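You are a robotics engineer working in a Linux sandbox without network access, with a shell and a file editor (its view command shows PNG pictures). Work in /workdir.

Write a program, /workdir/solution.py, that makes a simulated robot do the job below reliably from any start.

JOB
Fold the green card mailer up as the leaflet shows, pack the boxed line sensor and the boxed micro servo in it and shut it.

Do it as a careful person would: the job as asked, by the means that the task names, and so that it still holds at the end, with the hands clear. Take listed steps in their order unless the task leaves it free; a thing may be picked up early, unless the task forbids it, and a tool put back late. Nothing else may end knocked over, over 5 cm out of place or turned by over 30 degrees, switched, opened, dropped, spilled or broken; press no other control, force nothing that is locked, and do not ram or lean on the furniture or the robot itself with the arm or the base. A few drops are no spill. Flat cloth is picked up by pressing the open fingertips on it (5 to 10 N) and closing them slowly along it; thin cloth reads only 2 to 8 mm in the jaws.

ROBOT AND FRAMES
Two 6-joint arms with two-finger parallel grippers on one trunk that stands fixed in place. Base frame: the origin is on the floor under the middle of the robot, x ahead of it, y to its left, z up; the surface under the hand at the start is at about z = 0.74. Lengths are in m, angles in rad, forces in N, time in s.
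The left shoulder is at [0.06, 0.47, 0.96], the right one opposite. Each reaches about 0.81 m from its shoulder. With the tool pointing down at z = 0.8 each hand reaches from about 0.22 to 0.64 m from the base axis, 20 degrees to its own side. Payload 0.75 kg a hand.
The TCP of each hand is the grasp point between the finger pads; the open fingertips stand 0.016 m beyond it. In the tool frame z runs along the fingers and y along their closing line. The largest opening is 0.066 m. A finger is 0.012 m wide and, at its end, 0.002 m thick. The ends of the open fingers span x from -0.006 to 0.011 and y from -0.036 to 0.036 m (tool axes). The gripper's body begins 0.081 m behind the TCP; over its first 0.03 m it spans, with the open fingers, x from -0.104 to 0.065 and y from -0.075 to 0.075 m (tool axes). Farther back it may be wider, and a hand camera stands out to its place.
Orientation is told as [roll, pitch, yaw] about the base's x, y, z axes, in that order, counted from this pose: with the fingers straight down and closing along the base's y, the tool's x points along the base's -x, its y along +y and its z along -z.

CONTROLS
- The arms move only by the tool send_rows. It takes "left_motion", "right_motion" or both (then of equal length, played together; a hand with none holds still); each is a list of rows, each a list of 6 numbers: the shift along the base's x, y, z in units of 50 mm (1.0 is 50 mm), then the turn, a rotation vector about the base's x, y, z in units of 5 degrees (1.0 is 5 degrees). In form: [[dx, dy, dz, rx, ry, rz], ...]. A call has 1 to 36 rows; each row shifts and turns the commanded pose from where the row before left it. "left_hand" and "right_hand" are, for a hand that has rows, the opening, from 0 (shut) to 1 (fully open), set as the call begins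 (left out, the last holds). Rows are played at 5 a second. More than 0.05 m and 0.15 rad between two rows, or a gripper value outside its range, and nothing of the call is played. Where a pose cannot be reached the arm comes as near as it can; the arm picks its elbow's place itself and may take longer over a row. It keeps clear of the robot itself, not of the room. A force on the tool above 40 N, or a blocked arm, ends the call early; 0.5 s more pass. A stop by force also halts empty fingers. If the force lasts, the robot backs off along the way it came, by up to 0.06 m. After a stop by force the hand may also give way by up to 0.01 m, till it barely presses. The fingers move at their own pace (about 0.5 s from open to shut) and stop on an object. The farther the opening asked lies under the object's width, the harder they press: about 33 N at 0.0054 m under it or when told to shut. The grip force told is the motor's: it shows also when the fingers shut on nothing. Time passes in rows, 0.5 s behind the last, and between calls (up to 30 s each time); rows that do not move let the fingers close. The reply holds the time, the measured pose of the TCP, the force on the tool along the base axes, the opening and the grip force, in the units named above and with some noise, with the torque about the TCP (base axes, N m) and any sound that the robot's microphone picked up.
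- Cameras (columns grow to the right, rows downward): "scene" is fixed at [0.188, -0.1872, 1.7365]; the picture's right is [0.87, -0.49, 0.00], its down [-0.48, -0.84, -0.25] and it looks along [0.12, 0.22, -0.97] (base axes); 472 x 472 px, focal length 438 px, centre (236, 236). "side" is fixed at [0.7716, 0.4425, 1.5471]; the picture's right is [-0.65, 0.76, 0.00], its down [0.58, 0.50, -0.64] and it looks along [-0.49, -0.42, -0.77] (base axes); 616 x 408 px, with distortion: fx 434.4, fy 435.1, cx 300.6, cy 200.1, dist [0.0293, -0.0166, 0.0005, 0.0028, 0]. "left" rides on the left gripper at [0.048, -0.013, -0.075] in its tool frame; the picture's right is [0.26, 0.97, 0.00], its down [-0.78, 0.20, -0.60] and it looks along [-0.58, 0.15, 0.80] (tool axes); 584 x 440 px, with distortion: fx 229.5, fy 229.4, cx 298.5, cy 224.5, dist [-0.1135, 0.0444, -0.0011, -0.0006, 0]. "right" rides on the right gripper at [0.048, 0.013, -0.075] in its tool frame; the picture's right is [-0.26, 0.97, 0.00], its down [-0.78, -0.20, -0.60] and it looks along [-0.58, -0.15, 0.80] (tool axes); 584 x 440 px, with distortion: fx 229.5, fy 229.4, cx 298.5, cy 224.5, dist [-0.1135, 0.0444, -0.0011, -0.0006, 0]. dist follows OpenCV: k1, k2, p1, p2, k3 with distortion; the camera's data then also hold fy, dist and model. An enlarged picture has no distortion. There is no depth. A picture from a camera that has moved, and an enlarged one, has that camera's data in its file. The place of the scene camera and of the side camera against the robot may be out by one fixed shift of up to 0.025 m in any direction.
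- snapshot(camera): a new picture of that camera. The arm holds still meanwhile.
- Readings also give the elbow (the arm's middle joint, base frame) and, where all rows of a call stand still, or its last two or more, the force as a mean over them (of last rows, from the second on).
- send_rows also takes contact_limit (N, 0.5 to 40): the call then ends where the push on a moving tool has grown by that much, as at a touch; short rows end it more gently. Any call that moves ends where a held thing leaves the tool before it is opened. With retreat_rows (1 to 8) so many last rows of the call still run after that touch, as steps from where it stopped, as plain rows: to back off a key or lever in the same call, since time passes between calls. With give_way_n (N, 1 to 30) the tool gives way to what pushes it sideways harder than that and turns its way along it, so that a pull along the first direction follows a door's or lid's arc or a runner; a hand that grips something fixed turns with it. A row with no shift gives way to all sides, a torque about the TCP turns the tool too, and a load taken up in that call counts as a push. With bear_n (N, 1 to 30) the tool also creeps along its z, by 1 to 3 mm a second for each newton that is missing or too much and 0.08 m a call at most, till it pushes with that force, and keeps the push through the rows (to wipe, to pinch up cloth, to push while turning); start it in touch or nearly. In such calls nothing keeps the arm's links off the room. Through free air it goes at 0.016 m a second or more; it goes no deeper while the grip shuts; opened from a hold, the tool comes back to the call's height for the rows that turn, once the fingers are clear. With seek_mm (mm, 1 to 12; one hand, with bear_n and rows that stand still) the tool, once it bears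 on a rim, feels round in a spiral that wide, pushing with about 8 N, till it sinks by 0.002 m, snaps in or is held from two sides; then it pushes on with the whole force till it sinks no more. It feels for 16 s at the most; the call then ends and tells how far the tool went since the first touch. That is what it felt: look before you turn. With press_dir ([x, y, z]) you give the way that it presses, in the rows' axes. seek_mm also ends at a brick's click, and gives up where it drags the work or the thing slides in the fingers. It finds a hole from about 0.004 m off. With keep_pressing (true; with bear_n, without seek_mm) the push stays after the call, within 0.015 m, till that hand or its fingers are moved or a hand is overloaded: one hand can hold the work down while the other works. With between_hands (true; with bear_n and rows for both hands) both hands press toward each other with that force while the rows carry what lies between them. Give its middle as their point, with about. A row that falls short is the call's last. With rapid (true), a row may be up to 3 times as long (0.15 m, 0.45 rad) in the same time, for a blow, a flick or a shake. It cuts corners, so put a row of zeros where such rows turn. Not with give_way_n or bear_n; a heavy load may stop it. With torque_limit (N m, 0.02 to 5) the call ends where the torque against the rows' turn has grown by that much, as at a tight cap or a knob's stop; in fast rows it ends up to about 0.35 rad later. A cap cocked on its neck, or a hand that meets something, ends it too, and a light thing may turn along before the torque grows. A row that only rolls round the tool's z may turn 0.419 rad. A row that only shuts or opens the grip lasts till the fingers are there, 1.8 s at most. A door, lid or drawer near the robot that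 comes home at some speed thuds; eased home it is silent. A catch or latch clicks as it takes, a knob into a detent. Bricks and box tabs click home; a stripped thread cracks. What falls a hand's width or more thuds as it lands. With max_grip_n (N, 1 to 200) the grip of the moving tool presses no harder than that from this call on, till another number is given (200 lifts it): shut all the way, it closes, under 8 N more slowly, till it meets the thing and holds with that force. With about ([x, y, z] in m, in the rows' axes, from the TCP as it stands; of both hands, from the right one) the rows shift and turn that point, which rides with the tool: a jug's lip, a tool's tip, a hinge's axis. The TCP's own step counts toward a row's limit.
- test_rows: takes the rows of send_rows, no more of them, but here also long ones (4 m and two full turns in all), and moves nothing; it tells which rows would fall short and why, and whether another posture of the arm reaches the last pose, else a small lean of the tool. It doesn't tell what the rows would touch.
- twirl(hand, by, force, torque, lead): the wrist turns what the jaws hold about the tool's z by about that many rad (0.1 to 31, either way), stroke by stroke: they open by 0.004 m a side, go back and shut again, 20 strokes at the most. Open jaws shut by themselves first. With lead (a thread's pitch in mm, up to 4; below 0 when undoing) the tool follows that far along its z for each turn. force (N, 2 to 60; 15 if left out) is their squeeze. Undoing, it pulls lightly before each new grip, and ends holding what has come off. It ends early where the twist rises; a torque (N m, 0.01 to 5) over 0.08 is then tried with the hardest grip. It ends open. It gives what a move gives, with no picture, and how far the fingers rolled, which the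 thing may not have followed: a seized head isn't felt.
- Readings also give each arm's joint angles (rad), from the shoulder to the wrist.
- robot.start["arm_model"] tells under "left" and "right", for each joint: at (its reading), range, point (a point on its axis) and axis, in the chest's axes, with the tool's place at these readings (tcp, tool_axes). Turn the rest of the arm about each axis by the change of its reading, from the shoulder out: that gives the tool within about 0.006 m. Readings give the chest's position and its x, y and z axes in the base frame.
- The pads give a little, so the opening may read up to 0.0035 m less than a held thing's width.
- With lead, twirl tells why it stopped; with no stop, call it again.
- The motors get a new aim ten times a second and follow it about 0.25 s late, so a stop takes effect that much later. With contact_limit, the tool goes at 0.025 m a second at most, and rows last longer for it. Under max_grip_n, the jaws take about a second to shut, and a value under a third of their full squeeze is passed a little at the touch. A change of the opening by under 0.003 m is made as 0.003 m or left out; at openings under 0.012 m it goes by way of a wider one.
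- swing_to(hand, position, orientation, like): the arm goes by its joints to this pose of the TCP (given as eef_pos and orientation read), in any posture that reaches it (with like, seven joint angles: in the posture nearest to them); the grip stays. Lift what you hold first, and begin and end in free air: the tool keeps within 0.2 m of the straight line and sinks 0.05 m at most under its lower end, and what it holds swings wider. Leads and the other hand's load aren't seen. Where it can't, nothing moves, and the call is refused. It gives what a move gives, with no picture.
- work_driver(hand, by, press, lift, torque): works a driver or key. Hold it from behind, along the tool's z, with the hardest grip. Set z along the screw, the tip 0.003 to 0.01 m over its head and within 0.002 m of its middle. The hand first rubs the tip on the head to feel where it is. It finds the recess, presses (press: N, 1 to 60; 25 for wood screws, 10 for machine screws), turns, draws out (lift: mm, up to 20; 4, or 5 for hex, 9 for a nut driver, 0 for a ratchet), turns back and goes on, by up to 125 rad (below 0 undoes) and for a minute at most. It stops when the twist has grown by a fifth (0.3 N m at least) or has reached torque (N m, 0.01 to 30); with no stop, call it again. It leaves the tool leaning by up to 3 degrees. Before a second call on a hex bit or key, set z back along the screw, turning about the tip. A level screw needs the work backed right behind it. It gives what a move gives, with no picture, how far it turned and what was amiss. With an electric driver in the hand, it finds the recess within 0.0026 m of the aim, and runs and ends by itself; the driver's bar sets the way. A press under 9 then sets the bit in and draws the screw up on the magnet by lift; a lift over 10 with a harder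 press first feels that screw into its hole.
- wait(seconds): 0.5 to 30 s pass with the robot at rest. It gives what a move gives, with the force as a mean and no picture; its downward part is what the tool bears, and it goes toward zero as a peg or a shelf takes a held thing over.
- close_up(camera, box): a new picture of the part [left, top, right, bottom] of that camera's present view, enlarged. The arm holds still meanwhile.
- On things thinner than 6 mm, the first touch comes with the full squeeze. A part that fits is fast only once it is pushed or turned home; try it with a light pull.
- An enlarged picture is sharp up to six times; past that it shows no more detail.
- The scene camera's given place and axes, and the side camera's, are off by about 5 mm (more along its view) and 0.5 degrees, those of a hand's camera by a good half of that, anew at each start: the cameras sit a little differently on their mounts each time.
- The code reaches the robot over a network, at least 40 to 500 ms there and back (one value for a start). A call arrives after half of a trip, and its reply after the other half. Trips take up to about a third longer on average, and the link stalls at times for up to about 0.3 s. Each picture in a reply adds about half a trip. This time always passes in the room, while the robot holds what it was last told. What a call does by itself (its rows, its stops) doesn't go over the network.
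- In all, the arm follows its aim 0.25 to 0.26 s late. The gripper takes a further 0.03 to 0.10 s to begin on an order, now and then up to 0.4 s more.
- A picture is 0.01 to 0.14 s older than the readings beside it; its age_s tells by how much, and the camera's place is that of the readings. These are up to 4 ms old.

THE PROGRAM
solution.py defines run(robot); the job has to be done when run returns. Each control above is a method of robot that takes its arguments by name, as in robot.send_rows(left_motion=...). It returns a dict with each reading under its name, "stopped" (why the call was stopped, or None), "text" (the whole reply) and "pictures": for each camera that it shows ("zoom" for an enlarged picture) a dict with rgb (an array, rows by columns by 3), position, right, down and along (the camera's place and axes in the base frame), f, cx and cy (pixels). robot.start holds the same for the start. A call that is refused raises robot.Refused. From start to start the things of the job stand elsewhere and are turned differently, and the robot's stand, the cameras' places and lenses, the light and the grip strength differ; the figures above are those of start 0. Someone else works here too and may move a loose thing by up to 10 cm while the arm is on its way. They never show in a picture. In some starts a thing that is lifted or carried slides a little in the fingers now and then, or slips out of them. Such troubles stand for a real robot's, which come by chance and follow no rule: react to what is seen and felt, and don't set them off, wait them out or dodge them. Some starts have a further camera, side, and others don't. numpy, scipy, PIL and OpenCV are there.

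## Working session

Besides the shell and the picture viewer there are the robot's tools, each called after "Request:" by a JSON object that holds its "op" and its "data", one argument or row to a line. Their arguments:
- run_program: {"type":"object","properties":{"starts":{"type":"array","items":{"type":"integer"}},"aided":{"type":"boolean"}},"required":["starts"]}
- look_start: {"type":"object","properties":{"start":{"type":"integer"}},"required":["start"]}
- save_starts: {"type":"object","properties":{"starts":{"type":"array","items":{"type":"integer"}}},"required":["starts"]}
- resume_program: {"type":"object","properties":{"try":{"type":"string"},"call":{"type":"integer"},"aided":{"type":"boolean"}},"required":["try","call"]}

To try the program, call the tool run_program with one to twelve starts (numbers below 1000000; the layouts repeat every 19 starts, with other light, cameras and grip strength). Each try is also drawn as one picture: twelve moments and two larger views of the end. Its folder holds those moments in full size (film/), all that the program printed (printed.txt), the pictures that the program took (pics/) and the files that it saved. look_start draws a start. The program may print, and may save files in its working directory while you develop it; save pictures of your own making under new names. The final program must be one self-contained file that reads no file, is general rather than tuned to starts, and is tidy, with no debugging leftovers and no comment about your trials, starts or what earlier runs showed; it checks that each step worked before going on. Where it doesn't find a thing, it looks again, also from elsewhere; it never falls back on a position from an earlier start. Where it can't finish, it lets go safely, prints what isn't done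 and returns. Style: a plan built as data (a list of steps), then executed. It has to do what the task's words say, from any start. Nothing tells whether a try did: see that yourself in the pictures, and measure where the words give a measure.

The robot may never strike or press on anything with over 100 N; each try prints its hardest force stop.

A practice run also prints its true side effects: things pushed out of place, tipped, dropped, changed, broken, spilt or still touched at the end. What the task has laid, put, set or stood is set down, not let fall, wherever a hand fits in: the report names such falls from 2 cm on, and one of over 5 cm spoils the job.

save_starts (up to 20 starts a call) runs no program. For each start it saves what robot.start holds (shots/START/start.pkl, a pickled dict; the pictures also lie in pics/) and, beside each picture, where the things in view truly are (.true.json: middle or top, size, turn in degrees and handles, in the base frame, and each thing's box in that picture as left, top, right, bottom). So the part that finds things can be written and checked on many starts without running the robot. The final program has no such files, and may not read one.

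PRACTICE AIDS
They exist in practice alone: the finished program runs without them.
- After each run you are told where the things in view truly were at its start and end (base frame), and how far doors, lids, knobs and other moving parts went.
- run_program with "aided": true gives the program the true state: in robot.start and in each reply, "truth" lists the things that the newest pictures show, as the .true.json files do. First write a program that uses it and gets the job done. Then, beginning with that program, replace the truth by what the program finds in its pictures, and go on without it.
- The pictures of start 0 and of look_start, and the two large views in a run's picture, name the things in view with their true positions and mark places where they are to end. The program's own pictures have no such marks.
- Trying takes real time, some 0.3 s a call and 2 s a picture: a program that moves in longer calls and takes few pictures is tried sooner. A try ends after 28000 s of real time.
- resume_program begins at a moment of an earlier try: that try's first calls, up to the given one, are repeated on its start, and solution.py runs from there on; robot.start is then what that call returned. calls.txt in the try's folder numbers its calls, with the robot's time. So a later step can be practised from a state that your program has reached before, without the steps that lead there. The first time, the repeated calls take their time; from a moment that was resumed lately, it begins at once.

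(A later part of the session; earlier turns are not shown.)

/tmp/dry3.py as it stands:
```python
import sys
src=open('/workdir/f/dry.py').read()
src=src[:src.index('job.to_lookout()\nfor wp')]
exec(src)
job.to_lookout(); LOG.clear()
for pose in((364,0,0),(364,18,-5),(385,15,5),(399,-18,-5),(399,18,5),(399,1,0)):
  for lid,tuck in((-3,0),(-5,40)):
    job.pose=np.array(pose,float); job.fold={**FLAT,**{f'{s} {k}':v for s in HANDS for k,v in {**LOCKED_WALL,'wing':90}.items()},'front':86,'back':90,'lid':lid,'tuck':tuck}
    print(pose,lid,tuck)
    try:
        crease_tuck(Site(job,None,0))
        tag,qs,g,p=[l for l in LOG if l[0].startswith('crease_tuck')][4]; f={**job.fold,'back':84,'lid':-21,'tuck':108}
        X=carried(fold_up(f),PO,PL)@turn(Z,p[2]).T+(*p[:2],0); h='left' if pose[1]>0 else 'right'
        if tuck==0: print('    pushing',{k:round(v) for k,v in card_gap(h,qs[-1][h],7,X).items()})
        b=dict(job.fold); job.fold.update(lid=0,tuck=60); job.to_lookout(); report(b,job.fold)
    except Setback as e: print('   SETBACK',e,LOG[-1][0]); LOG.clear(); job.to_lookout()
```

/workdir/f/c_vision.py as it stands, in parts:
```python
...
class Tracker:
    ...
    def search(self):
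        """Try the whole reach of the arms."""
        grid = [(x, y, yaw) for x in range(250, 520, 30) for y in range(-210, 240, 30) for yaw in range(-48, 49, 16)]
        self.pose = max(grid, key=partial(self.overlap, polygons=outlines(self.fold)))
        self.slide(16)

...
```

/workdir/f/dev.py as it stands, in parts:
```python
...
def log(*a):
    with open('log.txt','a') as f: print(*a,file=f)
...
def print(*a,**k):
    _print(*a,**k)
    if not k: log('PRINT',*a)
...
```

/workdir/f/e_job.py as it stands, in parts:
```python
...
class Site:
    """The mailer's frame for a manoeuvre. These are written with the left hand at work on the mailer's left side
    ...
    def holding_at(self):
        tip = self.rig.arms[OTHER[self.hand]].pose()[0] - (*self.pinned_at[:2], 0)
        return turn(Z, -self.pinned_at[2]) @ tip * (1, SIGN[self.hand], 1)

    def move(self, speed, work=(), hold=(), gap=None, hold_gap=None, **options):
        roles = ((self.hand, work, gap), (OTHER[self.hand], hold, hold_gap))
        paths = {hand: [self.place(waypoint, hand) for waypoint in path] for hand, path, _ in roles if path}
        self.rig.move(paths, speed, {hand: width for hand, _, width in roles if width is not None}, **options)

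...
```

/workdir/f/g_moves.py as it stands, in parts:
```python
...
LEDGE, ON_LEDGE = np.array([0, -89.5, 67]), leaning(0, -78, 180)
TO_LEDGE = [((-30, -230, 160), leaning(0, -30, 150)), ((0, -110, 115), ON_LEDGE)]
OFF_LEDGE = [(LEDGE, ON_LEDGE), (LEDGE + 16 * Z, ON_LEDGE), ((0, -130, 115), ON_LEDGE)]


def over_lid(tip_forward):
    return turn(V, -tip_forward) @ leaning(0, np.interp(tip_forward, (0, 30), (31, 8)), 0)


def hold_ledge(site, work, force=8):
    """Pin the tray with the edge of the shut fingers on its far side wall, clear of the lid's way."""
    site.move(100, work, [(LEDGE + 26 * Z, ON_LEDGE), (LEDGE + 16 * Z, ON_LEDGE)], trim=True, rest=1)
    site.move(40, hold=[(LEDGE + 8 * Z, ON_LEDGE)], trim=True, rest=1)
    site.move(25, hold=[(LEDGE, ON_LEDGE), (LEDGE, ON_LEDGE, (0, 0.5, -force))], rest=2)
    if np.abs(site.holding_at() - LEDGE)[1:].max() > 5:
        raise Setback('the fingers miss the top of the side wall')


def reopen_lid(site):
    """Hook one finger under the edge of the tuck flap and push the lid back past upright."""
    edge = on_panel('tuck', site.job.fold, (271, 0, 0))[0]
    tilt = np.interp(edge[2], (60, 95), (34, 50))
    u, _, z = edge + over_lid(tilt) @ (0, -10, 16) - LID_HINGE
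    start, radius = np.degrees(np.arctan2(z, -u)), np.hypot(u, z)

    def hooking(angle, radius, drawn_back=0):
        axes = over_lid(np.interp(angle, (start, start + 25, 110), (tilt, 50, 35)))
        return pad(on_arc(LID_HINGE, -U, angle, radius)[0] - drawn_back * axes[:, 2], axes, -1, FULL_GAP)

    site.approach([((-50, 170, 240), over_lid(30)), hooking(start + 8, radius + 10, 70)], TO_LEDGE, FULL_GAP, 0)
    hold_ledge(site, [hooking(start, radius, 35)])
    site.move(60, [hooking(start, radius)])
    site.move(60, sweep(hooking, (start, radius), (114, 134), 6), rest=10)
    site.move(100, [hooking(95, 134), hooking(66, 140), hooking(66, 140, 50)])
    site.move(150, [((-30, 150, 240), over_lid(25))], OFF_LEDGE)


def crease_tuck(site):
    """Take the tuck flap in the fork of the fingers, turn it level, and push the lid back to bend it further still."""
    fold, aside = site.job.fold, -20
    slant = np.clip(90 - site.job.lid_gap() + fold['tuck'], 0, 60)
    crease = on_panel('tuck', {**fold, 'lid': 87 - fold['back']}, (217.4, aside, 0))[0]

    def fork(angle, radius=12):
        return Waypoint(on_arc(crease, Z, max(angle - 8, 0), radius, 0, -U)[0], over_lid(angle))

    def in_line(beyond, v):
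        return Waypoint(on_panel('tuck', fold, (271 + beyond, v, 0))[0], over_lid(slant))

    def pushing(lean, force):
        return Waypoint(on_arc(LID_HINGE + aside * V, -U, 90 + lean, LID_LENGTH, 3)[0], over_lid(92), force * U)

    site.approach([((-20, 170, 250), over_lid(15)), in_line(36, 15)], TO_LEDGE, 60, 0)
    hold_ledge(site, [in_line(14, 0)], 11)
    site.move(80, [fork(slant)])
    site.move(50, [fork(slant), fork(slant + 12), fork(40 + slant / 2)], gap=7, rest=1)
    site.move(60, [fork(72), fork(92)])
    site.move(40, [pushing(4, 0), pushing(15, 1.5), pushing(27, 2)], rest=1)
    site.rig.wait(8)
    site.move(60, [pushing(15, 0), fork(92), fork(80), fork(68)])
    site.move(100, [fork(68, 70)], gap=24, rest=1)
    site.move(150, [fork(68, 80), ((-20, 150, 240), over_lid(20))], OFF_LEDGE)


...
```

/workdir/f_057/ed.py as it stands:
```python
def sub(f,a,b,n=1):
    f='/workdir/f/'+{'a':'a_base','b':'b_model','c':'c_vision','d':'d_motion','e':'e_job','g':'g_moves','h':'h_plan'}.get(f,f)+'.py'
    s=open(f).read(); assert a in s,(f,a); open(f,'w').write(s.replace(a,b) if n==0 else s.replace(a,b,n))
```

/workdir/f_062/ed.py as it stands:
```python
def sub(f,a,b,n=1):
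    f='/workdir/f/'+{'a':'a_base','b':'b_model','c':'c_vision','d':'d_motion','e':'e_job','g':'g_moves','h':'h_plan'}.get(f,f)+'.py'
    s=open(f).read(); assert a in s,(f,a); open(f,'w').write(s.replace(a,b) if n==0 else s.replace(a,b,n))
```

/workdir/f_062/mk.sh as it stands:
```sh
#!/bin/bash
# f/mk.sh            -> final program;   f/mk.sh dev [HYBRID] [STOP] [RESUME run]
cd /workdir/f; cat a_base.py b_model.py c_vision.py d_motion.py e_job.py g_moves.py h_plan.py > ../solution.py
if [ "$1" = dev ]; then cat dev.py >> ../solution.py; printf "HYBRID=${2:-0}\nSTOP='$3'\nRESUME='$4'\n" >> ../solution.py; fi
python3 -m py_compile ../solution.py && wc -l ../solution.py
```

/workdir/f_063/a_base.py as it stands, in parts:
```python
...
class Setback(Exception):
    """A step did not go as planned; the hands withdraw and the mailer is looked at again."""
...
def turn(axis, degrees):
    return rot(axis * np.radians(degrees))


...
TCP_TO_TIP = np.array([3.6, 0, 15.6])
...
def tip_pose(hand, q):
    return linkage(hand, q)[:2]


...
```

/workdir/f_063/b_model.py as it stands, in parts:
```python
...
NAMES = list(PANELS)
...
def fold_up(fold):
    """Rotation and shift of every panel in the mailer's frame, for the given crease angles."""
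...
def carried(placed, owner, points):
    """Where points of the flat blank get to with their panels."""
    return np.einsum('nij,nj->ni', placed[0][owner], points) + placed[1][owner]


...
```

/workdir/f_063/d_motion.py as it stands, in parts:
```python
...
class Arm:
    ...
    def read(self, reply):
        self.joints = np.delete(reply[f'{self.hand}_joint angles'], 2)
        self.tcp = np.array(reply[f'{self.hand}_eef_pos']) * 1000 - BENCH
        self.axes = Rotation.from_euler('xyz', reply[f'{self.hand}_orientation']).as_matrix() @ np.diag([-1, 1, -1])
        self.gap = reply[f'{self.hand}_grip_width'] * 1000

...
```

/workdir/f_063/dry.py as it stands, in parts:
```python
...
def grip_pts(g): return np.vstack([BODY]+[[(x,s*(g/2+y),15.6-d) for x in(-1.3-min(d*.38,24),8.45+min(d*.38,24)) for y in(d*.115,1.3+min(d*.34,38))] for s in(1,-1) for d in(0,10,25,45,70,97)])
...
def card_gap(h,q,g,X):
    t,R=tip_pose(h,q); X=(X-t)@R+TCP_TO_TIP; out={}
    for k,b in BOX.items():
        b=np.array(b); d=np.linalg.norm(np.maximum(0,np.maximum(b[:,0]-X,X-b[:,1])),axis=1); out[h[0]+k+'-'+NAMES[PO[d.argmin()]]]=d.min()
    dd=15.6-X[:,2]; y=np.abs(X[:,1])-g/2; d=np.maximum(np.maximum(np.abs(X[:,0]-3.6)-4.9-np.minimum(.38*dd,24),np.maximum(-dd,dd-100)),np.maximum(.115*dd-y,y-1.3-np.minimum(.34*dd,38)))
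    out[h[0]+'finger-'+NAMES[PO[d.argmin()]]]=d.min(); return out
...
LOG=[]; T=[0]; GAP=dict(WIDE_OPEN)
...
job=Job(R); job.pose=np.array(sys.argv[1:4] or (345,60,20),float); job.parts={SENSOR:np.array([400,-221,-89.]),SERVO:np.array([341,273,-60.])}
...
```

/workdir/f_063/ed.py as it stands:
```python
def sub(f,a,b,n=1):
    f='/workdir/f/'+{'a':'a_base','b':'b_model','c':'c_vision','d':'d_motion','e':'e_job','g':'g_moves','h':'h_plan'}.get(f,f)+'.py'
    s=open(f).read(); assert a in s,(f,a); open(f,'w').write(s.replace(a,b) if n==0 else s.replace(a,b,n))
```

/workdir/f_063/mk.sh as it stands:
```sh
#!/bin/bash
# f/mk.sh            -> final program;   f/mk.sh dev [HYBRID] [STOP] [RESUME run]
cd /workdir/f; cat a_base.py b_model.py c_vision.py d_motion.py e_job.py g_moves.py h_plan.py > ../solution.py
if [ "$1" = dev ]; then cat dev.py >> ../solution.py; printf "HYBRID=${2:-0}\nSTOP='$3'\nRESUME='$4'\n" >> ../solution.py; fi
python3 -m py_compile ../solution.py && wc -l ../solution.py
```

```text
truly, at the end (base frame, m): green card mailer middle [0.382, 0.004, 0.741], turned -89.0 degrees; boxed line sensor middle [0.382, -0.029, 0.751], turned 1.0 degrees; green card mailer inside top [0.386, 0.005, 0.743], turned -89.0 degrees; boxed micro servo middle [0.386, 0.041, 0.751], turned -180.0 degrees; green card mailer right wall top middle [0.384, -0.086, 0.8], turned to 92.1 degrees (shut 90.0, open 0.0); green card mailer left wall top middle [0.38, 0.095, 0.801], turned to 85.0 degrees (shut 90.0, open 0.0); green card mailer right front ear middle [0.352, -0.086, 0.771], turned to 89.4 degrees (shut 90.0, open 0.0); green card mailer right outer wall middle [0.384, -0.089, 0.771], turned to 89.5 degrees (shut 90.0, open 0.0); green card mailer left front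 ear middle [0.348, 0.094, 0.771], turned to 89.5 degrees (shut 90.0, open 0.0); green card mailer left outer wall middle [0.38, 0.098, 0.771], turned to 89.6 degrees (shut 90.0, open 0.0); green card mailer right inner wall middle [0.384, -0.082, 0.771], turned to 87.2 degrees (shut 90.0, open 0.0); green card mailer left inner wall middle [0.38, 0.091, 0.772], turned to 94.8 degrees (shut 90.0, open 0.0); green card mailer right lid wing middle [0.384, -0.077, 0.777], turned to 92.6 degrees (shut 90.0, open 0.0); green card mailer left lid wing middle [0.381, 0.085, 0.777], turned to 94.6 degrees (shut 90.0, open 0.0); green card mailer right back ear middle [0.414, -0.085, 0.769], turned to 89.5 degrees (shut 90.0, open 0.0); green card mailer left back ear middle [0.409, 0.095, 0.769], turned to 89.5 degrees (shut 90.0, open 0.0)
truly, parts that move: green card mailer right outer wall turns from 90 (shut) to 0 (open) degrees: -0 at the start, -3.6 to 90.5 on the way, 89.5 at the end; green card mailer right wall top turns from 90 (shut) to 0 (open) degrees: 0 at the start, -0.9 to 99.1 on the way, 92.1 at the end; green card mailer right back ear turns from 90 (shut) to 0 (open) degrees: 0 at the start, -63.4 to 151.8 on the way, 89.5 at the end; green card mailer right inner wall turns from 90 (shut) to 0 (open) degrees: 0 at the start, 0 to 109.5 on the way, 87.2 at the end; green card mailer right front ear turns from 90 (shut) to 0 (open) degrees: -0 at the start, -52.5 to 153.2 on the way, 89.4 at the end; green card mailer back wall turns from 90 (shut) to 0 (open) degrees: -0 at the start, -0.1 to 157.9 on the way, 91.3 at the end; green card mailer right lid wing turns from 90 (shut) to 0 (open) degrees: 0 at the start, 0 to 158.6 on the way, 92.6 at the end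; green card mailer front wall turns from 90 (shut) to 0 (open) degrees: 0 at the start, 0 to 154.9 on the way, 86.7 at the end
The mailer is folded, packed and shut.
t 839.5 {'square the mailer up': 3}

start 118: the program ran to its end; ended at 978 s after 420 calls; force stops 0; side effects: none; picture: runs/072_start118/film.png
truly, at the start (base frame, m): green card mailer middle [0.306, 0.0, 0.741], turned -108.0 degrees; boxed line sensor middle [0.343, -0.345, 0.748], turned -80.0 degrees; green card mailer inside top [0.31, -0.001, 0.743], turned -108.0 degrees; boxed micro servo middle [0.392, 0.308, 0.748], turned -100.0 degrees; green card mailer right back ear middle [0.348, -0.134, 0.741], turned to 0.0 degrees (shut 90.0, open 0.0); green card mailer right outer wall middle [0.267, -0.117, 0.741], turned to -0.0 degrees (shut 90.0, open 0.0); green card mailer right wall top middle [0.257, -0.148, 0.741], turned to 0.0 degrees (shut 90.0, open 0.0); green card mailer right inner wall middle [0.247, -0.178, 0.741], turned to 0.0 degrees (shut 90.0, open 0.0); green card mailer right lid wing middle [0.431, -0.151, 0.741], turned to 0.0 degrees (shut 90.0, open 0.0); green card mailer back wall middle [0.385, -0.026, 0.741], turned to -0.0 degrees (shut 90.0, open 0.0); green card mailer right front ear middle [0.192, -0.082, 0.741], turned to -0.0 degrees (shut 90.0, open 0.0); green card mailer lid middle [0.463, -0.052, 0.741], turned to -0.0 degrees (shut 90.0, open 0.0); green card mailer front wall middle [0.227, 0.026, 0.741], turned to 0.0 degrees (shut 90.0, open 0.0); green card mailer left wall top middle [0.355, 0.148, 0.741], turned to 0.0 degrees (shut 90.0, open 0.0); green card mailer left outer wall middle [0.345, 0.117,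 0.741], turned to -0.0 degrees (shut 90.0, open 0.0); green card mailer left inner wall middle [0.365, 0.179, 0.741], turned to 0.0 degrees (shut 90.0, open 0.0)
truly, at the end (base frame, m): green card mailer middle [0.381, 0.004, 0.741], turned -88.0 degrees; boxed line sensor middle [0.384, -0.03, 0.751], turned 1.0 degrees; green card mailer inside top [0.385, 0.004, 0.743], turned -88.0 degrees; boxed micro servo middle [0.384, 0.042, 0.751], turned -177.0 degrees; green card mailer left wall top middle [0.378, 0.094, 0.8], turned to 91.8 degrees (shut 90.0, open 0.0); green card mailer right wall top middle [0.384, -0.086, 0.801], turned to 86.1 degrees (shut 90.0, open 0.0); green card mailer left front ear middle [0.345, 0.093, 0.771], turned to 89.4 degrees (shut 90.0, open 0.0); green card mailer left outer wall middle [0.377, 0.098, 0.771], turned to 89.5 degrees (shut 90.0, open 0.0); green card mailer right front ear middle [0.352, -0.087, 0.771], turned to 89.6 degrees (shut 90.0, open 0.0); green card mailer left inner wall middle [0.378, 0.09, 0.771], turned to 87.5 degrees (shut 90.0, open 0.0); green card mailer left lid wing middle [0.379, 0.085, 0.777], turned to 94.1 degrees (shut 90.0, open 0.0); green card mailer right outer wall middle [0.384, -0.089, 0.771], turned to 89.5 degrees (shut 90.0, open 0.0); green card mailer left back ear middle [0.407, 0.095, 0.769], turned to 89.5 degrees (shut 90.0, open 0.0); green card mailer right inner wall middle [0.384, -0.082, 0.772], turned to 93.4 degrees (shut 90.0, open 0.0); green card mailer right lid wing middle [0.385, -0.076, 0.777], turned to 94.2 degrees (shut 90.0, open 0.0); green card mailer right back ear middle [0.414, -0.085, 0.769], turned to 89.5 degrees (shut 90.0, open 0.0)
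truly, parts that move: green card mailer right back ear turns from 90 (shut) to 0 (open) degrees: 0 at the start, -63.2 to 154.7 on the way, 89.5 at the end; green card mailer right outer wall turns from 90 (shut) to 0 (open) degrees: -0 at the start, -2.1 to 91.8 on the way, 89.5 at the end; green card mailer right wall top turns from 90 (shut) to 0 (open) degrees: 0 at the start, -1 to 98.2 on the way, 86.1 at the end; green card mailer right inner wall turns from 90 (shut) to 0 (open) degrees: 0 at the start, -0.1 to 109.4 on the way, 93.4 at the end; green card mailer right lid wing turns from 90 (shut) to 0 (open) degrees: 0 at the start, 0 to 162.2 on the way, 94.2 at the end; green card mailer back wall turns from 90 (shut) to 0 (open) degrees: -0 at the start, -0 to 157.7 on the way, 91.1 at the end; green card mailer right front ear turns from 90 (shut) to 0 (open) degrees: -0 at the start, -63.8 to 155.2 on the way, 89.6 at the end; green card mailer lid turns from 90 (shut) to 0 (open) degrees: -0 at the start, -20.4 to 91.5 on the way, 91.4 at the end
The mailer is folded, packed and shut.
t 976.1 {'square the mailer up': 3}

start 119: the program ran to its end; ended at 832 s after 403 calls; force stops 0; side effects: none; picture: runs/072_start119/film.png
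truly, at the start (base frame, m): green card mailer middle [0.344, 0.042, 0.741], turned -119.0 degrees; boxed line sensor middle [0.4, -0.221, 0.748], turned -89.0 degrees; green card mailer inside top [0.348, 0.04, 0.743], turned -119.0 degrees; boxed micro servo middle [0.437, 0.369, 0.748], turned -115.0 degrees; green card mailer left front ear middle [0.329, 0.181, 0.741], turned to -0.0 degrees (shut 90.0, open 0.0); green card mailer front wall middle [0.272, 0.083, 0.741], turned to 0.0 degrees (shut 90.0, open 0.0); green card mailer left outer wall middle [0.405, 0.149, 0.741], turned to -0.0 degrees (shut 90.0, open 0.0); green card mailer left wall top middle [0.421, 0.178, 0.741], turned to 0.0 degrees (shut 90.0, open 0.0); green card mailer left inner wall middle [0.437, 0.206, 0.741], turned to 0.0 degrees (shut 90.0, open 0.0); green card mailer right wall top middle [0.268, -0.094, 0.741], turned to 0.0 degrees (shut 90.0, open 0.0); green card mailer right outer wall middle [0.284, -0.065, 0.741], turned to -0.0 degrees (shut 90.0, open 0.0); green card mailer right inner wall middle [0.252, -0.122, 0.741], turned to 0.0 degrees (shut 90.0, open 0.0); green card mailer left back ear middle [0.472, 0.1, 0.741], turned to 0.0 degrees (shut 90.0, open 0.0); green card mailer right back ear middle [0.36, -0.097, 0.741], turned to 0.0 degrees (shut 90.0, open 0.0); green card mailer right front ear middle [0.217, -0.017, 0.741], turned to -0.0 degrees (shut 90.0, open 0.0); green card mailer back wall middle [0.417, 0.001, 0.741], turned to -0.0 degrees (shut 90.0, open 0.0)
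truly, at the end (base frame, m): green card mailer middle [0.387, 0.011, 0.741], turned -91.0 degrees; boxed line sensor middle [0.39, -0.022, 0.751], turned -1.0 degrees; green card mailer inside top [0.391, 0.011, 0.743], turned -91.0 degrees; boxed micro servo middle [0.392, 0.048, 0.751], turned 177.0 degrees; green card mailer left wall top middle [0.388, 0.101, 0.801], turned to 81.1 degrees (shut 90.0, open 0.0); green card mailer right wall top middle [0.385, -0.079, 0.801], turned to 80.7 degrees (shut 90.0, open 0.0); green card mailer left front ear middle [0.356, 0.102, 0.771], turned to 89.5 degrees (shut 90.0, open 0.0); green card mailer left outer wall middle [0.388, 0.104, 0.771], turned to 89.6 degrees (shut 90.0, open 0.0); green card mailer left inner wall middle [0.388, 0.097, 0.773], turned to 98.1 degrees (shut 90.0, open 0.0); green card mailer left lid wing middle [0.389, 0.092, 0.777], turned to 91.9 degrees (shut 90.0, open 0.0); green card mailer left back ear middle [0.418, 0.1, 0.769], turned to 89.5 degrees (shut 90.0, open 0.0); green card mailer right front ear middle [0.353, -0.079, 0.771], turned to 89.5 degrees (shut 90.0, open 0.0); green card mailer right outer wall middle [0.385, -0.083, 0.771], turned to 89.6 degrees (shut 90.0, open 0.0); green card mailer right inner wall middle [0.385, -0.075, 0.773], turned to 98.5 degrees (shut 90.0, open 0.0); green card mailer right lid wing middle [0.386, -0.07, 0.777], turned to 92.1 degrees (shut 90.0, open 0.0); green card mailer right back ear middle [0.414, -0.08, 0.769], turned to 89.5 degrees (shut 90.0, open 0.0)
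truly, parts that move: green card mailer left front ear turns from 90 (shut) to 0 (open) degrees: -0 at the start, -56.8 to 153.5 on the way, 89.5 at the end; green card mailer front wall turns from 90 (shut) to 0 (open) degrees: 0 at the start, 0 to 156.3 on the way, 86.6 at the end; green card mailer left outer wall turns from 90 (shut) to 0 (open) degrees: -0 at the start, -0 to 90.5 on the way, 89.6 at the end; green card mailer left wall top turns from 90 (shut) to 0 (open) degrees: 0 at the start, -0.1 to 98.1 on the way, 81.1 at the end; green card mailer left inner wall turns from 90 (shut) to 0 (open) degrees: 0 at the start, 0 to 109.9 on the way, 98.1 at the end; green card mailer right wall top turns from 90 (shut) to 0 (open) degrees: 0 at the start, -1.1 to 99 on the way, 80.7 at the end; green card mailer right outer wall turns from 90 (shut) to 0 (open) degrees: -0 at the start, -1.3 to 90.5 on the way, 89.6 at the end; green card mailer right inner wall turns from 90 (shut) to 0 (open) degrees: 0 at the start, 0 to 109.2 on the way, 98.5 at the end
The mailer is folded, packed and shut.
t 831.5 {'square the mailer up': 2}

start 120: the program ran to its end; ended at 830 s after 404 calls; force stops 0; side effects: none; picture: runs/072_start120/film.png
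truly, at the start (base frame, m): green card mailer middle [0.309, 0.076, 0.741], turned -75.0 degrees; boxed line sensor middle [0.372, -0.298, 0.748], turned -118.0 degrees; green card mailer inside top [0.313, 0.077, 0.743], turned -75.0 degrees; boxed micro servo middle [0.341, 0.377, 0.748], turned -55.0 degrees; green card mailer right outer wall middle [0.34, -0.043, 0.741], turned to -0.0 degrees (shut 90.0, open 0.0); green card mailer right wall top middle [0.348, -0.074, 0.741], turned to 0.0 degrees (shut 90.0, open 0.0); green card mailer right inner wall middle [0.356, -0.106, 0.741], turned to 0.0 degrees (shut 90.0, open 0.0); green card mailer right back ear middle [0.417, -0.013, 0.741], turned to 0.0 degrees (shut 90.0, open 0.0); green card mailer right front ear middle [0.258, -0.054, 0.741], turned to -0.0 degrees (shut 90.0, open 0.0); green card mailer back wall middle [0.39, 0.097, 0.741], turned to -0.0 degrees (shut 90.0, open 0.0); green card mailer right lid wing middle [0.496, 0.018, 0.741], turned to 0.0 degrees (shut 90.0, open 0.0); green card mailer front wall middle [0.229, 0.056, 0.741], turned to 0.0 degrees (shut 90.0, open 0.0); green card mailer left back ear middle [0.36, 0.207, 0.741], turned to 0.0 degrees (shut 90.0, open 0.0); green card mailer left lid wing middle [0.444, 0.218, 0.741], turned to 0.0 degrees (shut 90.0, open 0.0); green card mailer left outer wall middle [0.278, 0.196, 0.741], turned to -0.0 degrees (shut 90.0, open 0.0); green card mailer left wall top middle [0.27, 0.227, 0.741], turned to 0.0 degrees (shut 90.0, open 0.0)
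truly, at the end (base frame, m): green card mailer middle [0.397, 0.003, 0.741], turned -90.0 degrees; boxed line sensor middle [0.395, -0.033, 0.751], turned 0.0 degrees; green card mailer inside top [0.401, 0.003, 0.743], turned -90.0 degrees; boxed micro servo middle [0.398, 0.039, 0.751], turned 180.0 degrees; green card mailer left wall top middle [0.397, 0.093, 0.8], turned to 91.3 degrees (shut 90.0, open 0.0); green card mailer right wall top middle [0.397, -0.087, 0.801], turned to 80.9 degrees (shut 90.0, open 0.0); green card mailer left front ear middle [0.365, 0.093, 0.771], turned to 89.4 degrees (shut 90.0, open 0.0); green card mailer left outer wall middle [0.397, 0.097, 0.771], turned to 89.5 degrees (shut 90.0, open 0.0); green card mailer right front ear middle [0.365, -0.087, 0.771], turned to 89.6 degrees (shut 90.0, open 0.0); green card mailer right outer wall middle [0.397, -0.09, 0.771], turned to 89.6 degrees (shut 90.0, open 0.0); green card mailer left inner wall middle [0.397, 0.089, 0.771], turned to 88.0 degrees (shut 90.0, open 0.0); green card mailer left lid wing middle [0.398, 0.083, 0.777], turned to 96.6 degrees (shut 90.0, open 0.0); green card mailer right inner wall middle [0.397, -0.083, 0.773], turned to 98.3 degrees (shut 90.0, open 0.0); green card mailer right lid wing middle [0.397, -0.078, 0.777], turned to 93.2 degrees (shut 90.0, open 0.0); green card mailer left back ear middle [0.427, 0.093, 0.769], turned to 89.5 degrees (shut 90.0, open 0.0); green card mailer right back ear middle [0.426, -0.087, 0.769], turned to 89.5 degrees (shut 90.0, open 0.0)
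truly, parts that move: green card mailer right outer wall turns from 90 (shut) to 0 (open) degrees: -0 at the start, -1 to 90.5 on the way, 89.6 at the end; green card mailer right wall top turns from 90 (shut) to 0 (open) degrees: 0 at the start, -1 to 99 on the way, 80.9 at the end; green card mailer right inner wall turns from 90 (shut) to 0 (open) degrees: 0 at the start, -0.1 to 108.7 on the way, 98.3 at the end; green card mailer right back ear turns from 90 (shut) to 0 (open) degrees: 0 at the start, -65.4 to 153.1 on the way, 89.5 at the end; green card mailer right front ear turns from 90 (shut) to 0 (open) degrees: -0 at the start, -53.6 to 153.2 on the way, 89.6 at the end; green card mailer back wall turns from 90 (shut) to 0 (open) degrees: -0 at the start, -0 to 158.5 on the way, 91.3 at the end; green card mailer right lid wing turns from 90 (shut) to 0 (open) degrees: 0 at the start, 0 to 159.7 on the way, 93.2 at the end; green card mailer front wall turns from 90 (shut) to 0 (open) degrees: 0 at the start, 0 to 155.4 on the way, 86.6 at the end
The mailer is folded, packed and shut.
t 829.4 {'square the mailer up': 2}

start 122: the program ran to its end; ended at 913 s after 450 calls; force stops 0; side effects: none; picture: runs/072_start122/film.png
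truly, at the start (base frame, m): green card mailer middle [0.338, 0.054, 0.741], turned -65.0 degrees; boxed line sensor middle [0.378, -0.289, 0.748], turned -98.0 degrees; green card mailer inside top [0.341, 0.056, 0.743], turned -65.0 degrees; boxed micro servo middle [0.392, 0.313, 0.748], turned -119.0 degrees; green card mailer left back ear middle [0.363, 0.192, 0.741], turned to 0.0 degrees (shut 90.0, open 0.0); green card mailer left lid wing middle [0.444, 0.218, 0.741], turned to 0.0 degrees (shut 90.0, open 0.0); green card mailer back wall middle [0.413, 0.09, 0.741], turned to -0.0 degrees (shut 90.0, open 0.0); green card mailer left outer wall middle [0.285, 0.165, 0.741], turned to -0.0 degrees (shut 90.0, open 0.0); green card mailer left wall top middle [0.271, 0.195, 0.741], turned to 0.0 degrees (shut 90.0, open 0.0); green card mailer lid middle [0.487, 0.125, 0.741], turned to -0.0 degrees (shut 90.0, open 0.0); green card mailer left inner wall middle [0.257, 0.224, 0.741], turned to 0.0 degrees (shut 90.0, open 0.0); green card mailer left front ear middle [0.215, 0.121, 0.741], turned to -0.0 degrees (shut 90.0, open 0.0); green card mailer right front ear middle [0.312, -0.084, 0.741], turned to -0.0 degrees (shut 90.0, open 0.0); green card mailer tuck flap middle [0.558, 0.158, 0.741], turned to -0.0 degrees (shut 90.0, open 0.0); green card mailer right wall top middle [0.404, -0.087, 0.741], turned to 0.0 degrees (shut 90.0, open 0.0); green card mailer right inner wall middle [0.418, -0.116, 0.741], turned to 0.0 degrees (shut 90.0, open 0.0)
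truly, at the end (base frame, m): green card mailer middle [0.385, 0.002, 0.741], turned -89.0 degrees; boxed line sensor middle [0.389, -0.03, 0.751], turned 2.0 degrees; green card mailer inside top [0.389, 0.002, 0.743], turned -89.0 degrees; boxed micro servo middle [0.387, 0.04, 0.751], turned -179.0 degrees; green card mailer left wall top middle [0.383, 0.093, 0.8], turned to 93.2 degrees (shut 90.0, open 0.0); green card mailer right wall top middle [0.387, -0.088, 0.801], turned to 81.9 degrees (shut 90.0, open 0.0); green card mailer right front ear middle [0.355, -0.089, 0.771], turned to 89.5 degrees (shut 90.0, open 0.0); green card mailer left front ear middle [0.35, 0.092, 0.771], turned to 89.4 degrees (shut 90.0, open 0.0); green card mailer left outer wall middle [0.382, 0.096, 0.771], turned to 89.5 degrees (shut 90.0, open 0.0); green card mailer right outer wall middle [0.387, -0.091, 0.771], turned to 89.6 degrees (shut 90.0, open 0.0); green card mailer left inner wall middle [0.383, 0.089, 0.771], turned to 86.1 degrees (shut 90.0, open 0.0); green card mailer right inner wall middle [0.387, -0.084, 0.772], turned to 97.3 degrees (shut 90.0, open 0.0); green card mailer left lid wing middle [0.384, 0.082, 0.777], turned to 96.5 degrees (shut 90.0, open 0.0); green card mailer right lid wing middle [0.388, -0.078, 0.777], turned to 93.2 degrees (shut 90.0, open 0.0); green card mailer left back ear middle [0.412, 0.093, 0.769], turned to 89.5 degrees (shut 90.0, open 0.0); green card mailer right back ear middle [0.417, -0.087, 0.769], turned to 89.5 degrees (shut 90.0, open 0.0)
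truly, parts that move: green card mailer left back ear turns from 90 (shut) to 0 (open) degrees: 0 at the start, -60.4 to 154.7 on the way, 89.5 at the end; green card mailer left lid wing turns from 90 (shut) to 0 (open) degrees: 0 at the start, -20.7 to 165.5 on the way, 96.5 at the end; green card mailer back wall turns from 90 (shut) to 0 (open) degrees: -0 at the start, -0 to 157.2 on the way, 91.3 at the end; green card mailer left outer wall turns from 90 (shut) to 0 (open) degrees: -0 at the start, -0 to 91.1 on the way, 89.5 at the end; green card mailer left wall top turns from 90 (shut) to 0 (open) degrees: 0 at the start, -0.2 to 97.8 on the way, 93.2 at the end; green card mailer lid turns from 90 (shut) to 0 (open) degrees: -0 at the start, -16 to 91.2 on the way, 91.2 at the end; green card mailer left inner wall turns from 90 (shut) to 0 (open) degrees: 0 at the start, 0 to 109.6 on the way, 86.1 at the end; green card mailer left front ear turns from 90 (shut) to 0 (open) degrees: -0 at the start, -69.3 to 155.8 on the way, 89.4 at the end
The mailer is folded, packed and shut.
t 912.5 {'square the mailer up': 3}
```

```bash
cd /workdir; rm -rf f_072; cp -r f f_072; for d in runs/072_*; do echo -n "${d#runs/072_start} "; python3 - $d <<'EOF'
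import sys,re
L=open(sys.argv[1]+'/log.txt').read().split('STEP crease the tuck')[-1].split('\n')
def g(tag,i):
    l=[x for x in L if tag in x][i]; m=re.search(r'M\[[^\]]*\]\S*',l); return ' '.join(re.findall(r'(?:B|lid|tk)-?\d+',l[m.end():])), m.group(0)
s=[x for x in L if 'SURVEY' in x]
print('in',g('crease_tuck',0)[1],'fork',g('crease_tuck',5),'rest',g('crease_tuck',-1)[0],'est',re.findall(r'tk\d+',s[0])[:1],'| push',g('shut_lid',1)[0],'| corner',g('shut_lid',2)[0],'| swing',g('shut_lid',3)[0],'| end',g('shut_lid',-1)[0],'| est',' '.join(re.findall(r' (?:q|B|lid|tk)[-\d.]+',s[-1].split('|')[0])))
EOF
done | sed "s/'//g"
```

```text
102 in M[383 -3 1] fork (B83 tk101, M[398 -17 2]/10) rest B83 tk59 est [tk58] | push B86 lid11 tk99 | corner B86 lid10 tk117 | swing B86 lid76 tk113 | end B91 lid91 tk88 | est  q0.83  B90  lid86  tk88
110 in M[386 -5 1] fork (B83 lid-16 tk105, M[393 -5 2]) rest B84 tk62 est [tk62] | push B86 lid12 tk101 | corner B86 lid9 tk118 | swing B91 lid74 tk122 | end B91 lid91 tk88 | est  q0.88  B92  lid88  tk88
112 in M[394 -8 -3] fork (B83 lid-17 tk106, M[399 -12 -2]) rest B83 tk62 est [tk62] | push B83 lid12 tk102 | corner B83 lid10 tk119 | swing B91 lid72 tk121 | end B91 lid91 tk88 | est  q0.82  B92  lid92  tk88
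113 in M[383 2 -2] fork (B84 lid-17 tk105, M[386 6 -1]) rest B85 tk62 est [tk62] | push B85 lid12 tk102 | corner B85 lid10 tk117 | swing B91 lid76 tk117 | end B91 lid91 tk88 | est  q0.88  B92  lid88  tk88
114 in M[394 8 -1] fork (B84 lid-22 tk108, M[395 8 -1]) rest B84 tk64 est [tk64] | push B84 lid12 tk100 | corner B84 lid11 tk116 | swing B91 lid72 tk117 | end B91 lid91 tk88 | est  q0.89  B91  lid84  tk88
115 in M[388 4 0] fork (B83 lid-18 tk107, M[390 5 -1]) rest B83 tk63 est [tk63] | push B85 lid11 tk100 | corner B85 lid10 tk116 | swing B91 lid75 tk113 | end B91 lid91 tk88 | est  q0.86  B92  lid88  tk88
116 in M[399 7 -2] fork (B84 lid-18 tk105, M[403 3 -3]) rest B85 tk62 est [tk62] | push B86 lid10 tk99 | corner B86 lid8 tk114 | swing B86 lid76 tk110 | end B91 lid91 tk88 | est  q0.89  B92  lid84  tk88
117 in M[396 10 0] fork (B84 lid-20 tk107, M[398 8 -1]) rest B84 tk63 est [tk63] | push B85 lid12 tk100 | corner B85 lid10 tk116 | swing B91 lid76 tk117 | end B91 lid91 tk88 | est  q0.90  B91  lid88  tk88
118 in M[382 0 1] fork (B84 lid-20 tk108, M[383 1 2]) rest B84 tk63 est [tk63] | push B85 lid14 tk103 | corner B85 lid10 tk118 | swing B91 lid75 tk116 | end B91 lid91 tk88 | est  q0.88  B91  lid85  tk88
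119 in M[386 8 -1] fork (B83 lid-18 tk107, M[387 10 -1]) rest B83 tk63 est [tk64] | push B83 lid8 tk99 | corner B83 lid9 tk115 | swing B91 lid74 tk121 | end B91 lid91 tk88 | est  q0.80  B92  lid92  tk88
120 in M[396 0 -1] fork (B84 lid-19 tk107, M[397 0 0]) rest B84 tk63 est [tk62] | push B86 lid13 tk100 | corner B86 lid10 tk118 | swing B91 lid73 tk120 | end B91 lid91 tk88 | est  q0.81  B91  lid88  tk88
122 in M[394 2 -1] fork (B85 lid-16 tk104, M[401 4 0]) rest B85 tk61 est [tk61] | push B85 lid9 tk103 | corner B85 lid8 tk119 | swing B91 lid71 tk120 | end B91 lid91 tk88 | est  q0.76  B92  lid88  tk88
```

```bash
cd /workdir; for s in 102 110 122; do sed -n '/STEP crease the tuck/,/SURVEY/p' runs/072_start$s/log.txt | sed -n '3,12p' | cut -c1-150; done; for d in runs/072_*; do sed -n '/STEP crease the tuck/,/SURVEY/p' $d/log.txt | sed -n '5p' | cut -c22-70; done; grep -c "/[0-9]" runs/072_*/log.txt | tr '\n' ' '
```

```text
  907 hold_ledge:1475 r[60 0 232]e[0 0 -0]F[-5 -4 -0]g59 l[-0 89 81]e[-0 -1 -2]F[-2 1 2]g0 M[383 -3 1] F86 B90 
  908 hold_ledge:1476 l[-0 88 74]e[-0 -2 -1]F[-3 2 3]g0 M[383 -3 1] F86 B90 
  911 hold_ledge:1477 l[4 89 65]e[4 -1 -2]F[-1 1 16]g0 M[383 -4 1] F86 B90 
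  913 crease_tuck:1518 r[60 18 179]e[1 -2 2]F[0 0 2]g59 M[383 -5 1] F86 B90 
  918 crease_tuck:1519 r[49 23 174]e[-3 3 -1]F[-2 -2 -3]g9 M[385 -4 1]/1 F86 B90 lid4 tk22 stopped in row 8 (right hand): the held thing left the tool
  923 crease_tuck:1520 r[45 23 168]e[-2 3 2]F[-2 -4 4]g7 M[384 -4 1] F86 B90 lid4 tk77 stopped in row 3 (right hand): the held thing left the tool; th
  928 crease_tuck:1521 r[115 12 160]e[11 -8 5]F[0 1 4]g7 M[397 -17 2]/10 F86 B83 tk100 stopped in row 9 (right hand): the held thing left the tool; th
  937 crease_tuck:1522 M[398 -17 2]/10 F86 B83 tk101 
  940 crease_tuck:1523 r[51 18 169]e[2 -2 -2]F[0 1 -1]g7 M[379 -11 7] F86 B83 lid6 tk65 
  941 crease_tuck:1524 r[-2 22 196]e[-0 2 -3]F[0 4 -2]g24 M[378 -11 7] F86 B83 tk59 
  781 hold_ledge:1475 r[59 -1 235]e[2 -1 3]F[-4 -4 -1]g59 l[0 89 82]e[0 -1 -1]F[-3 2 2]g0 M[386 -5 1] F85 B90 
  782 hold_ledge:1476 l[1 88 77]e[1 -1 2]F[-2 2 4]g0 M[386 -5 1] F85 B90 
  784 hold_ledge:1477 l[6 88 69]e[6 -1 2]F[1 2 16]g0 M[386 -5 1] F85 B90 
  786 crease_tuck:1518 r[59 21 179]e[1 1 3]F[0 0 2]g59 M[386 -5 1] F85 B90 
  790 crease_tuck:1519 r[51 22 173]e[-1 2 -2]F[1 5 -3]g8 M[391 -5 1] F85 B90 lid4 tk24 Lt86 Li94 stopped in row 8 (right hand): the held thing left th
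  793 crease_tuck:1520 r[46 22 168]e[-1 2 2]F[-3 -5 4]g7 M[392 -5 1] F85 B90 lid3 tk78 Lt86 
  797 crease_tuck:1521 r[103 22 159]e[-1 2 4]F[-6 -2 4]g7 M[392 -5 2] F85 B83 lid-16 tk105 Lt86 stopped in row 6 (right hand): the held thing left the
  806 crease_tuck:1522 M[393 -5 2] F85 B83 lid-16 tk105 Lt86 
  808 crease_tuck:1523 r[48 19 170]e[0 -1 -1]F[1 1 -2]g6 M[393 -5 2] F85 B84 lid6 tk70 Lt86 
  810 crease_tuck:1524 r[-4 22 196]e[-1 2 -4]F[1 4 -2]g23 M[393 -5 2] F85 B84 tk62 Lt86 
  820 hold_ledge:1475 r[61 0 232]e[3 0 0]F[-5 -3 -2]g59 l[-0 89 82]e[-0 -0 -1]F[-3 1 2]g0 M[394 2 -1] F86 B90 
  821 hold_ledge:1476 l[-0 89 75]e[-0 -0 -0]F[-3 2 3]g0 M[394 2 -1] F86 B90 
  823 hold_ledge:1477 l[6 88 69]e[6 -2 2]F[-0 2 16]g0 M[394 2 -1] F86 B90 Lt84 
  825 crease_tuck:1518 r[60 20 179]e[2 0 3]F[-0 -0 2]g59 M[394 2 -1] F86 B90 Lt84 
  827 crease_tuck:1519 r[46 26 176]e[-6 6 1]F[-1 -0 1]g8 M[394 2 -1]/2 F86 B90 lid4 tk23 Lt94 Li86 
  832 crease_tuck:1520 r[44 22 168]e[-2 2 2]F[-1 -2 3]g7 M[400 3 0] F86 B90 lid6 tk75 Lt93 Li86 stopped in row 8 (right hand): the held thing left the
  834 crease_tuck:1521 r[101 23 161]e[-3 3 6]F[-5 -3 4]g7 M[400 4 0] F86 B85 lid-16 tk104 Lt93 Li86 
  843 crease_tuck:1522 M[401 4 0] F86 B85 lid-16 tk104 Lt93 Li86 
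  845 crease_tuck:1523 r[49 20 170]e[1 -0 -0]F[0 0 -3]g6 M[400 4 0] F86 B85 lid6 tk68 Lt93 Li86 
  846 crease_tuck:1524 r[-4 22 199]e[-1 2 -0]F[1 6 -2]g23 M[400 4 0] F86 B85 tk61 Lt93 Li86 
 l[4 89 65]e[4 -1 -2]F[-1 1 16]g0 M[383 -4 1] F86
 l[6 88 69]e[6 -1 2]F[1 2 16]g0 M[386 -5 1] F85 B
 l[8 90 68]e[8 0 1]F[2 1 15]g0 M[394 -8 -3] F86 B
 l[7 88 69]e[7 -2 2]F[-1 2 18]g0 M[383 2 -2] F87 
 r[6 -88 68]e[7 1 1]F[-1 -2 18]g0 M[394 8 -1] F86
 r[6 -89 68]e[6 0 1]F[-0 -4 17]g0 M[388 4 0] F86 
 r[7 -88 69]e[7 1 2]F[-1 -3 17]g0 M[399 7 -2] F87
 r[5 -88 69]e[5 1 2]F[-0 -2 18]g0 M[396 10 0] F87
 l[5 85 67]e[5 -4 0]F[-0 1 15]g0 M[382 0 1] F86 B
 r[8 -91 66]e[8 -2 -1]F[0 -0 16]g0 M[386 10 -1] F
 l[-1 86 66]e[-1 -4 -1]F[-2 1 17]g0 M[396 0 -1] F
 l[6 88 69]e[6 -2 2]F[-0 2 16]g0 M[394 2 -1] F86 
runs/072_start102/log.txt:28 runs/072_start110/log.txt:23 runs/072_start112/log.txt:23 runs/072_start113/log.txt:23 runs/072_start114/log.txt:22 runs/072_start115/log.txt:21 runs/072_start116/log.txt:23 runs/072_start117/log.txt:25 runs/072_start118/log.txt:18 runs/072_start119/log.txt:18 runs/072_start120/log.txt:12 runs/072_start122/log.txt:24 
```

```bash
cd /workdir/f; python3 - <<'EOF'
s=open('g_moves.py').read()
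def sub(a,b,n=1):
    global s
    assert s.count(a)==n,(a,s.count(a)); s=s.replace(a,b)
sub("OFF_LEDGE = [(LEDGE, ON_LEDGE), (LEDGE + 16 * Z, ON_LEDGE), ((0, -130, 115), ON_LEDGE)]\n","")
a=s.index('def hold_ledge('); b=s.index('def reopen_lid(')
s=s[:a]+'''def hold_ledge(site, work, spot=LEDGE, force=8):
    """Pin the tray with the edge of the shut fingers on its far side wall, clear of the lid's way."""
    site.move(100, work, [(spot + 26 * Z, ON_LEDGE), (spot + 16 * Z, ON_LEDGE)], trim=True, rest=1)
    site.move(40, hold=[(spot + 8 * Z, ON_LEDGE)], trim=True, rest=1)
    site.move(25, hold=[(spot, ON_LEDGE), (spot, ON_LEDGE, (0, 0.5, -force))], rest=2)
    if (np.abs(site.holding_at() - spot)[1:] > (spot[1] + 94.5, 6)).any():
        raise Setback('the fingers miss the top of the side wall')


def off_ledge(spot=LEDGE):
    return [(spot, ON_LEDGE), (spot + 16 * Z, ON_LEDGE), ((0, -130, 115), ON_LEDGE)]


'''+s[b:]
sub("    fold, aside = site.job.fold, -20\n","    fold, aside, spot = site.job.fold, -20, LEDGE + (-22, 8, 1)\n")
sub("hold_ledge(site, [in_line(14, 0)], 11)","hold_ledge(site, [in_line(14, 0)], spot, 10)")
sub("((-20, 150, 240), over_lid(20))], OFF_LEDGE)","((-20, 150, 240), over_lid(20))], off_ledge(spot))")
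s=s.replace('OFF_LEDGE','off_ledge()')
open('g_moves.py','w').write(s)
EOF
cd ..; python3 /tmp/dry3.py | grep -v pushing | grep -B1 "  "; python3 f/margins.py tuck 2>&1 | tail -5; cat >> /tmp/dry3.py <<'EOF'
job.pose=np.array((385,5,0.)); job.fold.update(lid=-3,tuck=0); crease_tuck(Site(job,None,0))
for tag,qs,g,p in LOG:
    d=min(cKDTree((lambda t,A:t+(grip_pts(g['left'])-TCP_TO_TIP)@A.T)(*tip_pose('left',q['left']))).query((lambda t,A:t+(grip_pts(g['right'])-TCP_TO_TIP)@A.T)(*tip_pose('right',q['right'])))[0].min() for q in qs)
    f={**job.fold,'back':91,'lid':8,'tuck':70}; X=carried(fold_up(f),PO,PL)@turn(Z,p[2]).T+(*p[:2],0); X=np.where((PO==NAMES.index('right wing'))[:,None],X,1e4)
    print(tag,round(d),round(min(card_gap('right',qs[-1]['right'],0,X).values())),end='; ')
EOF
python3 /tmp/dry3.py | tail -1
```

```text
== crease the tuck flap 27
 x 365  0.06plate493  0.06plate493 |  0.06plate493  0.06plate493 |  0.06plate493  0.06plate493
 x 380  0.08plate495  0.08plate493 |  0.08plate495  0.08plate493 |  0.08plate495  0.08plate493
 x 395  0.10plate493  0.10plate493 |  0.10plate493  0.10plate493 |  0.10plate493  0.10plate493
 x 410  0.12plate495  0.12plate493 |  0.12plate495  0.12plate493 |  0.12plate495 -1.00reach488
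crease_tuck:488 185 25; hold_ledge:443 155 15; hold_ledge:444 156 17; hold_ledge:445 157 21; crease_tuck:490 128 21; crease_tuck:491 66 21; crease_tuck:492 43 21; crease_tuck:493 31 21; crease_tuck:495 35 21; crease_tuck:496 54 21; crease_tuck:497 86 43; 
```

```bash
cd /workdir/f; cat > /tmp/e1.py <<'EOF'
from ed import sub
sub('g','''    if (np.abs(site.holding_at() - spot)[1:] > (spot[1] + 94.5, 6)).any():
''','''    _, v, z = site.holding_at()
    if not LEDGE[1] - 5 < v < spot[1] + 5 or abs(z - spot[2]) > 5:
''')
sub('g','LEDGE + (-22, 8, 1)','LEDGE + (-18, 7, 1)')
EOF
PYTHONPATH=. python3 /tmp/e1.py; cd ..; python3 /tmp/dry3.py | tail -1; f/mk.sh; awk 'length>120' solution.py; python3 -m pyflakes solution.py 2>&1 | head; grep -n -i -E "start [0-9]|trial|debug|run0|TODO|open\(|pickle|truth" solution.py; sed -n 1,40p solution.py
```

```text
crease_tuck:489 185 25; hold_ledge:443 155 12; hold_ledge:444 156 14; hold_ledge:445 158 18; crease_tuck:491 127 18; crease_tuck:492 67 18; crease_tuck:493 46 18; crease_tuck:494 32 18; crease_tuck:496 35 18; crease_tuck:497 57 18; crease_tuck:498 90 43; 1819 ../solution.py
python3.13: No module named pyflakes
"""Fold the card mailer, pack the two boxed parts in it and shut it.

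PLAN, at the end of this file, lists the steps. Before each step the cameras measure where the mailer lies and how
far each of its creases is bent; the first step whose result is not there yet is then carried out.

Lengths are in mm, forces in N, joint angles in rad and all other angles in degrees. The work frame is the robot's
base frame with z counted from the bench top. The mailer's frame has its origin under the middle of the base panel,
u pointing from the front wall to the lid and v to the left.
"""
import re
from collections import Counter, namedtuple
from contextlib import suppress
from functools import partial

import cv2
import numpy as np
from scipy.spatial.transform import Rotation

BENCH = np.array([0, 0, 740.0])
U, V, Z = np.eye(3)
HANDS = ('left', 'right')
SIGN = {'left': 1, 'right': -1}
OTHER = {'left': 'right', 'right': 'left'}


class Setback(Exception):
    """A step did not go as planned; the hands withdraw and the mailer is looked at again."""


class GiveUp(Exception):
    """The job cannot be finished."""


# ---------------------------------------------------------------------------------------------------- geometry

def rot(vector):
    """The matrix of a rotation vector (rad)."""
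    return cv2.Rodrigues(np.asarray(vector, float))[0]
```

```bash
cd /workdir; python3 - <<'EOF'
import ast,re,collections
src=open('solution.py').read(); t=ast.parse(src)
names=collections.Counter(re.findall(r'[A-Za-z_]\w*',src))
print('once:',sorted({n.name for n in ast.walk(t) if isinstance(n,(ast.FunctionDef,ast.ClassDef)) and names[n.name]<2}|{n.id for n in ast.walk(t) if isinstance(n,ast.Name) and isinstance(n.ctx,ast.Store) and names[n.id]<2}))
for f in ast.walk(t):
    if isinstance(f,ast.FunctionDef):
        st={n.id for n in ast.walk(f) if isinstance(n,ast.Name) and isinstance(n.ctx,ast.Store)}|{a.arg for a in f.args.args}; ld={n.id for n in ast.walk(f) if isinstance(n,ast.Name) and isinstance(n.ctx,ast.Load)}
        u=st-ld-{'_','self'}
        if u: print(f.name,u)
EOF
rm -rf f_073; cp -r f f_073
```

```text
once: ['run']
```

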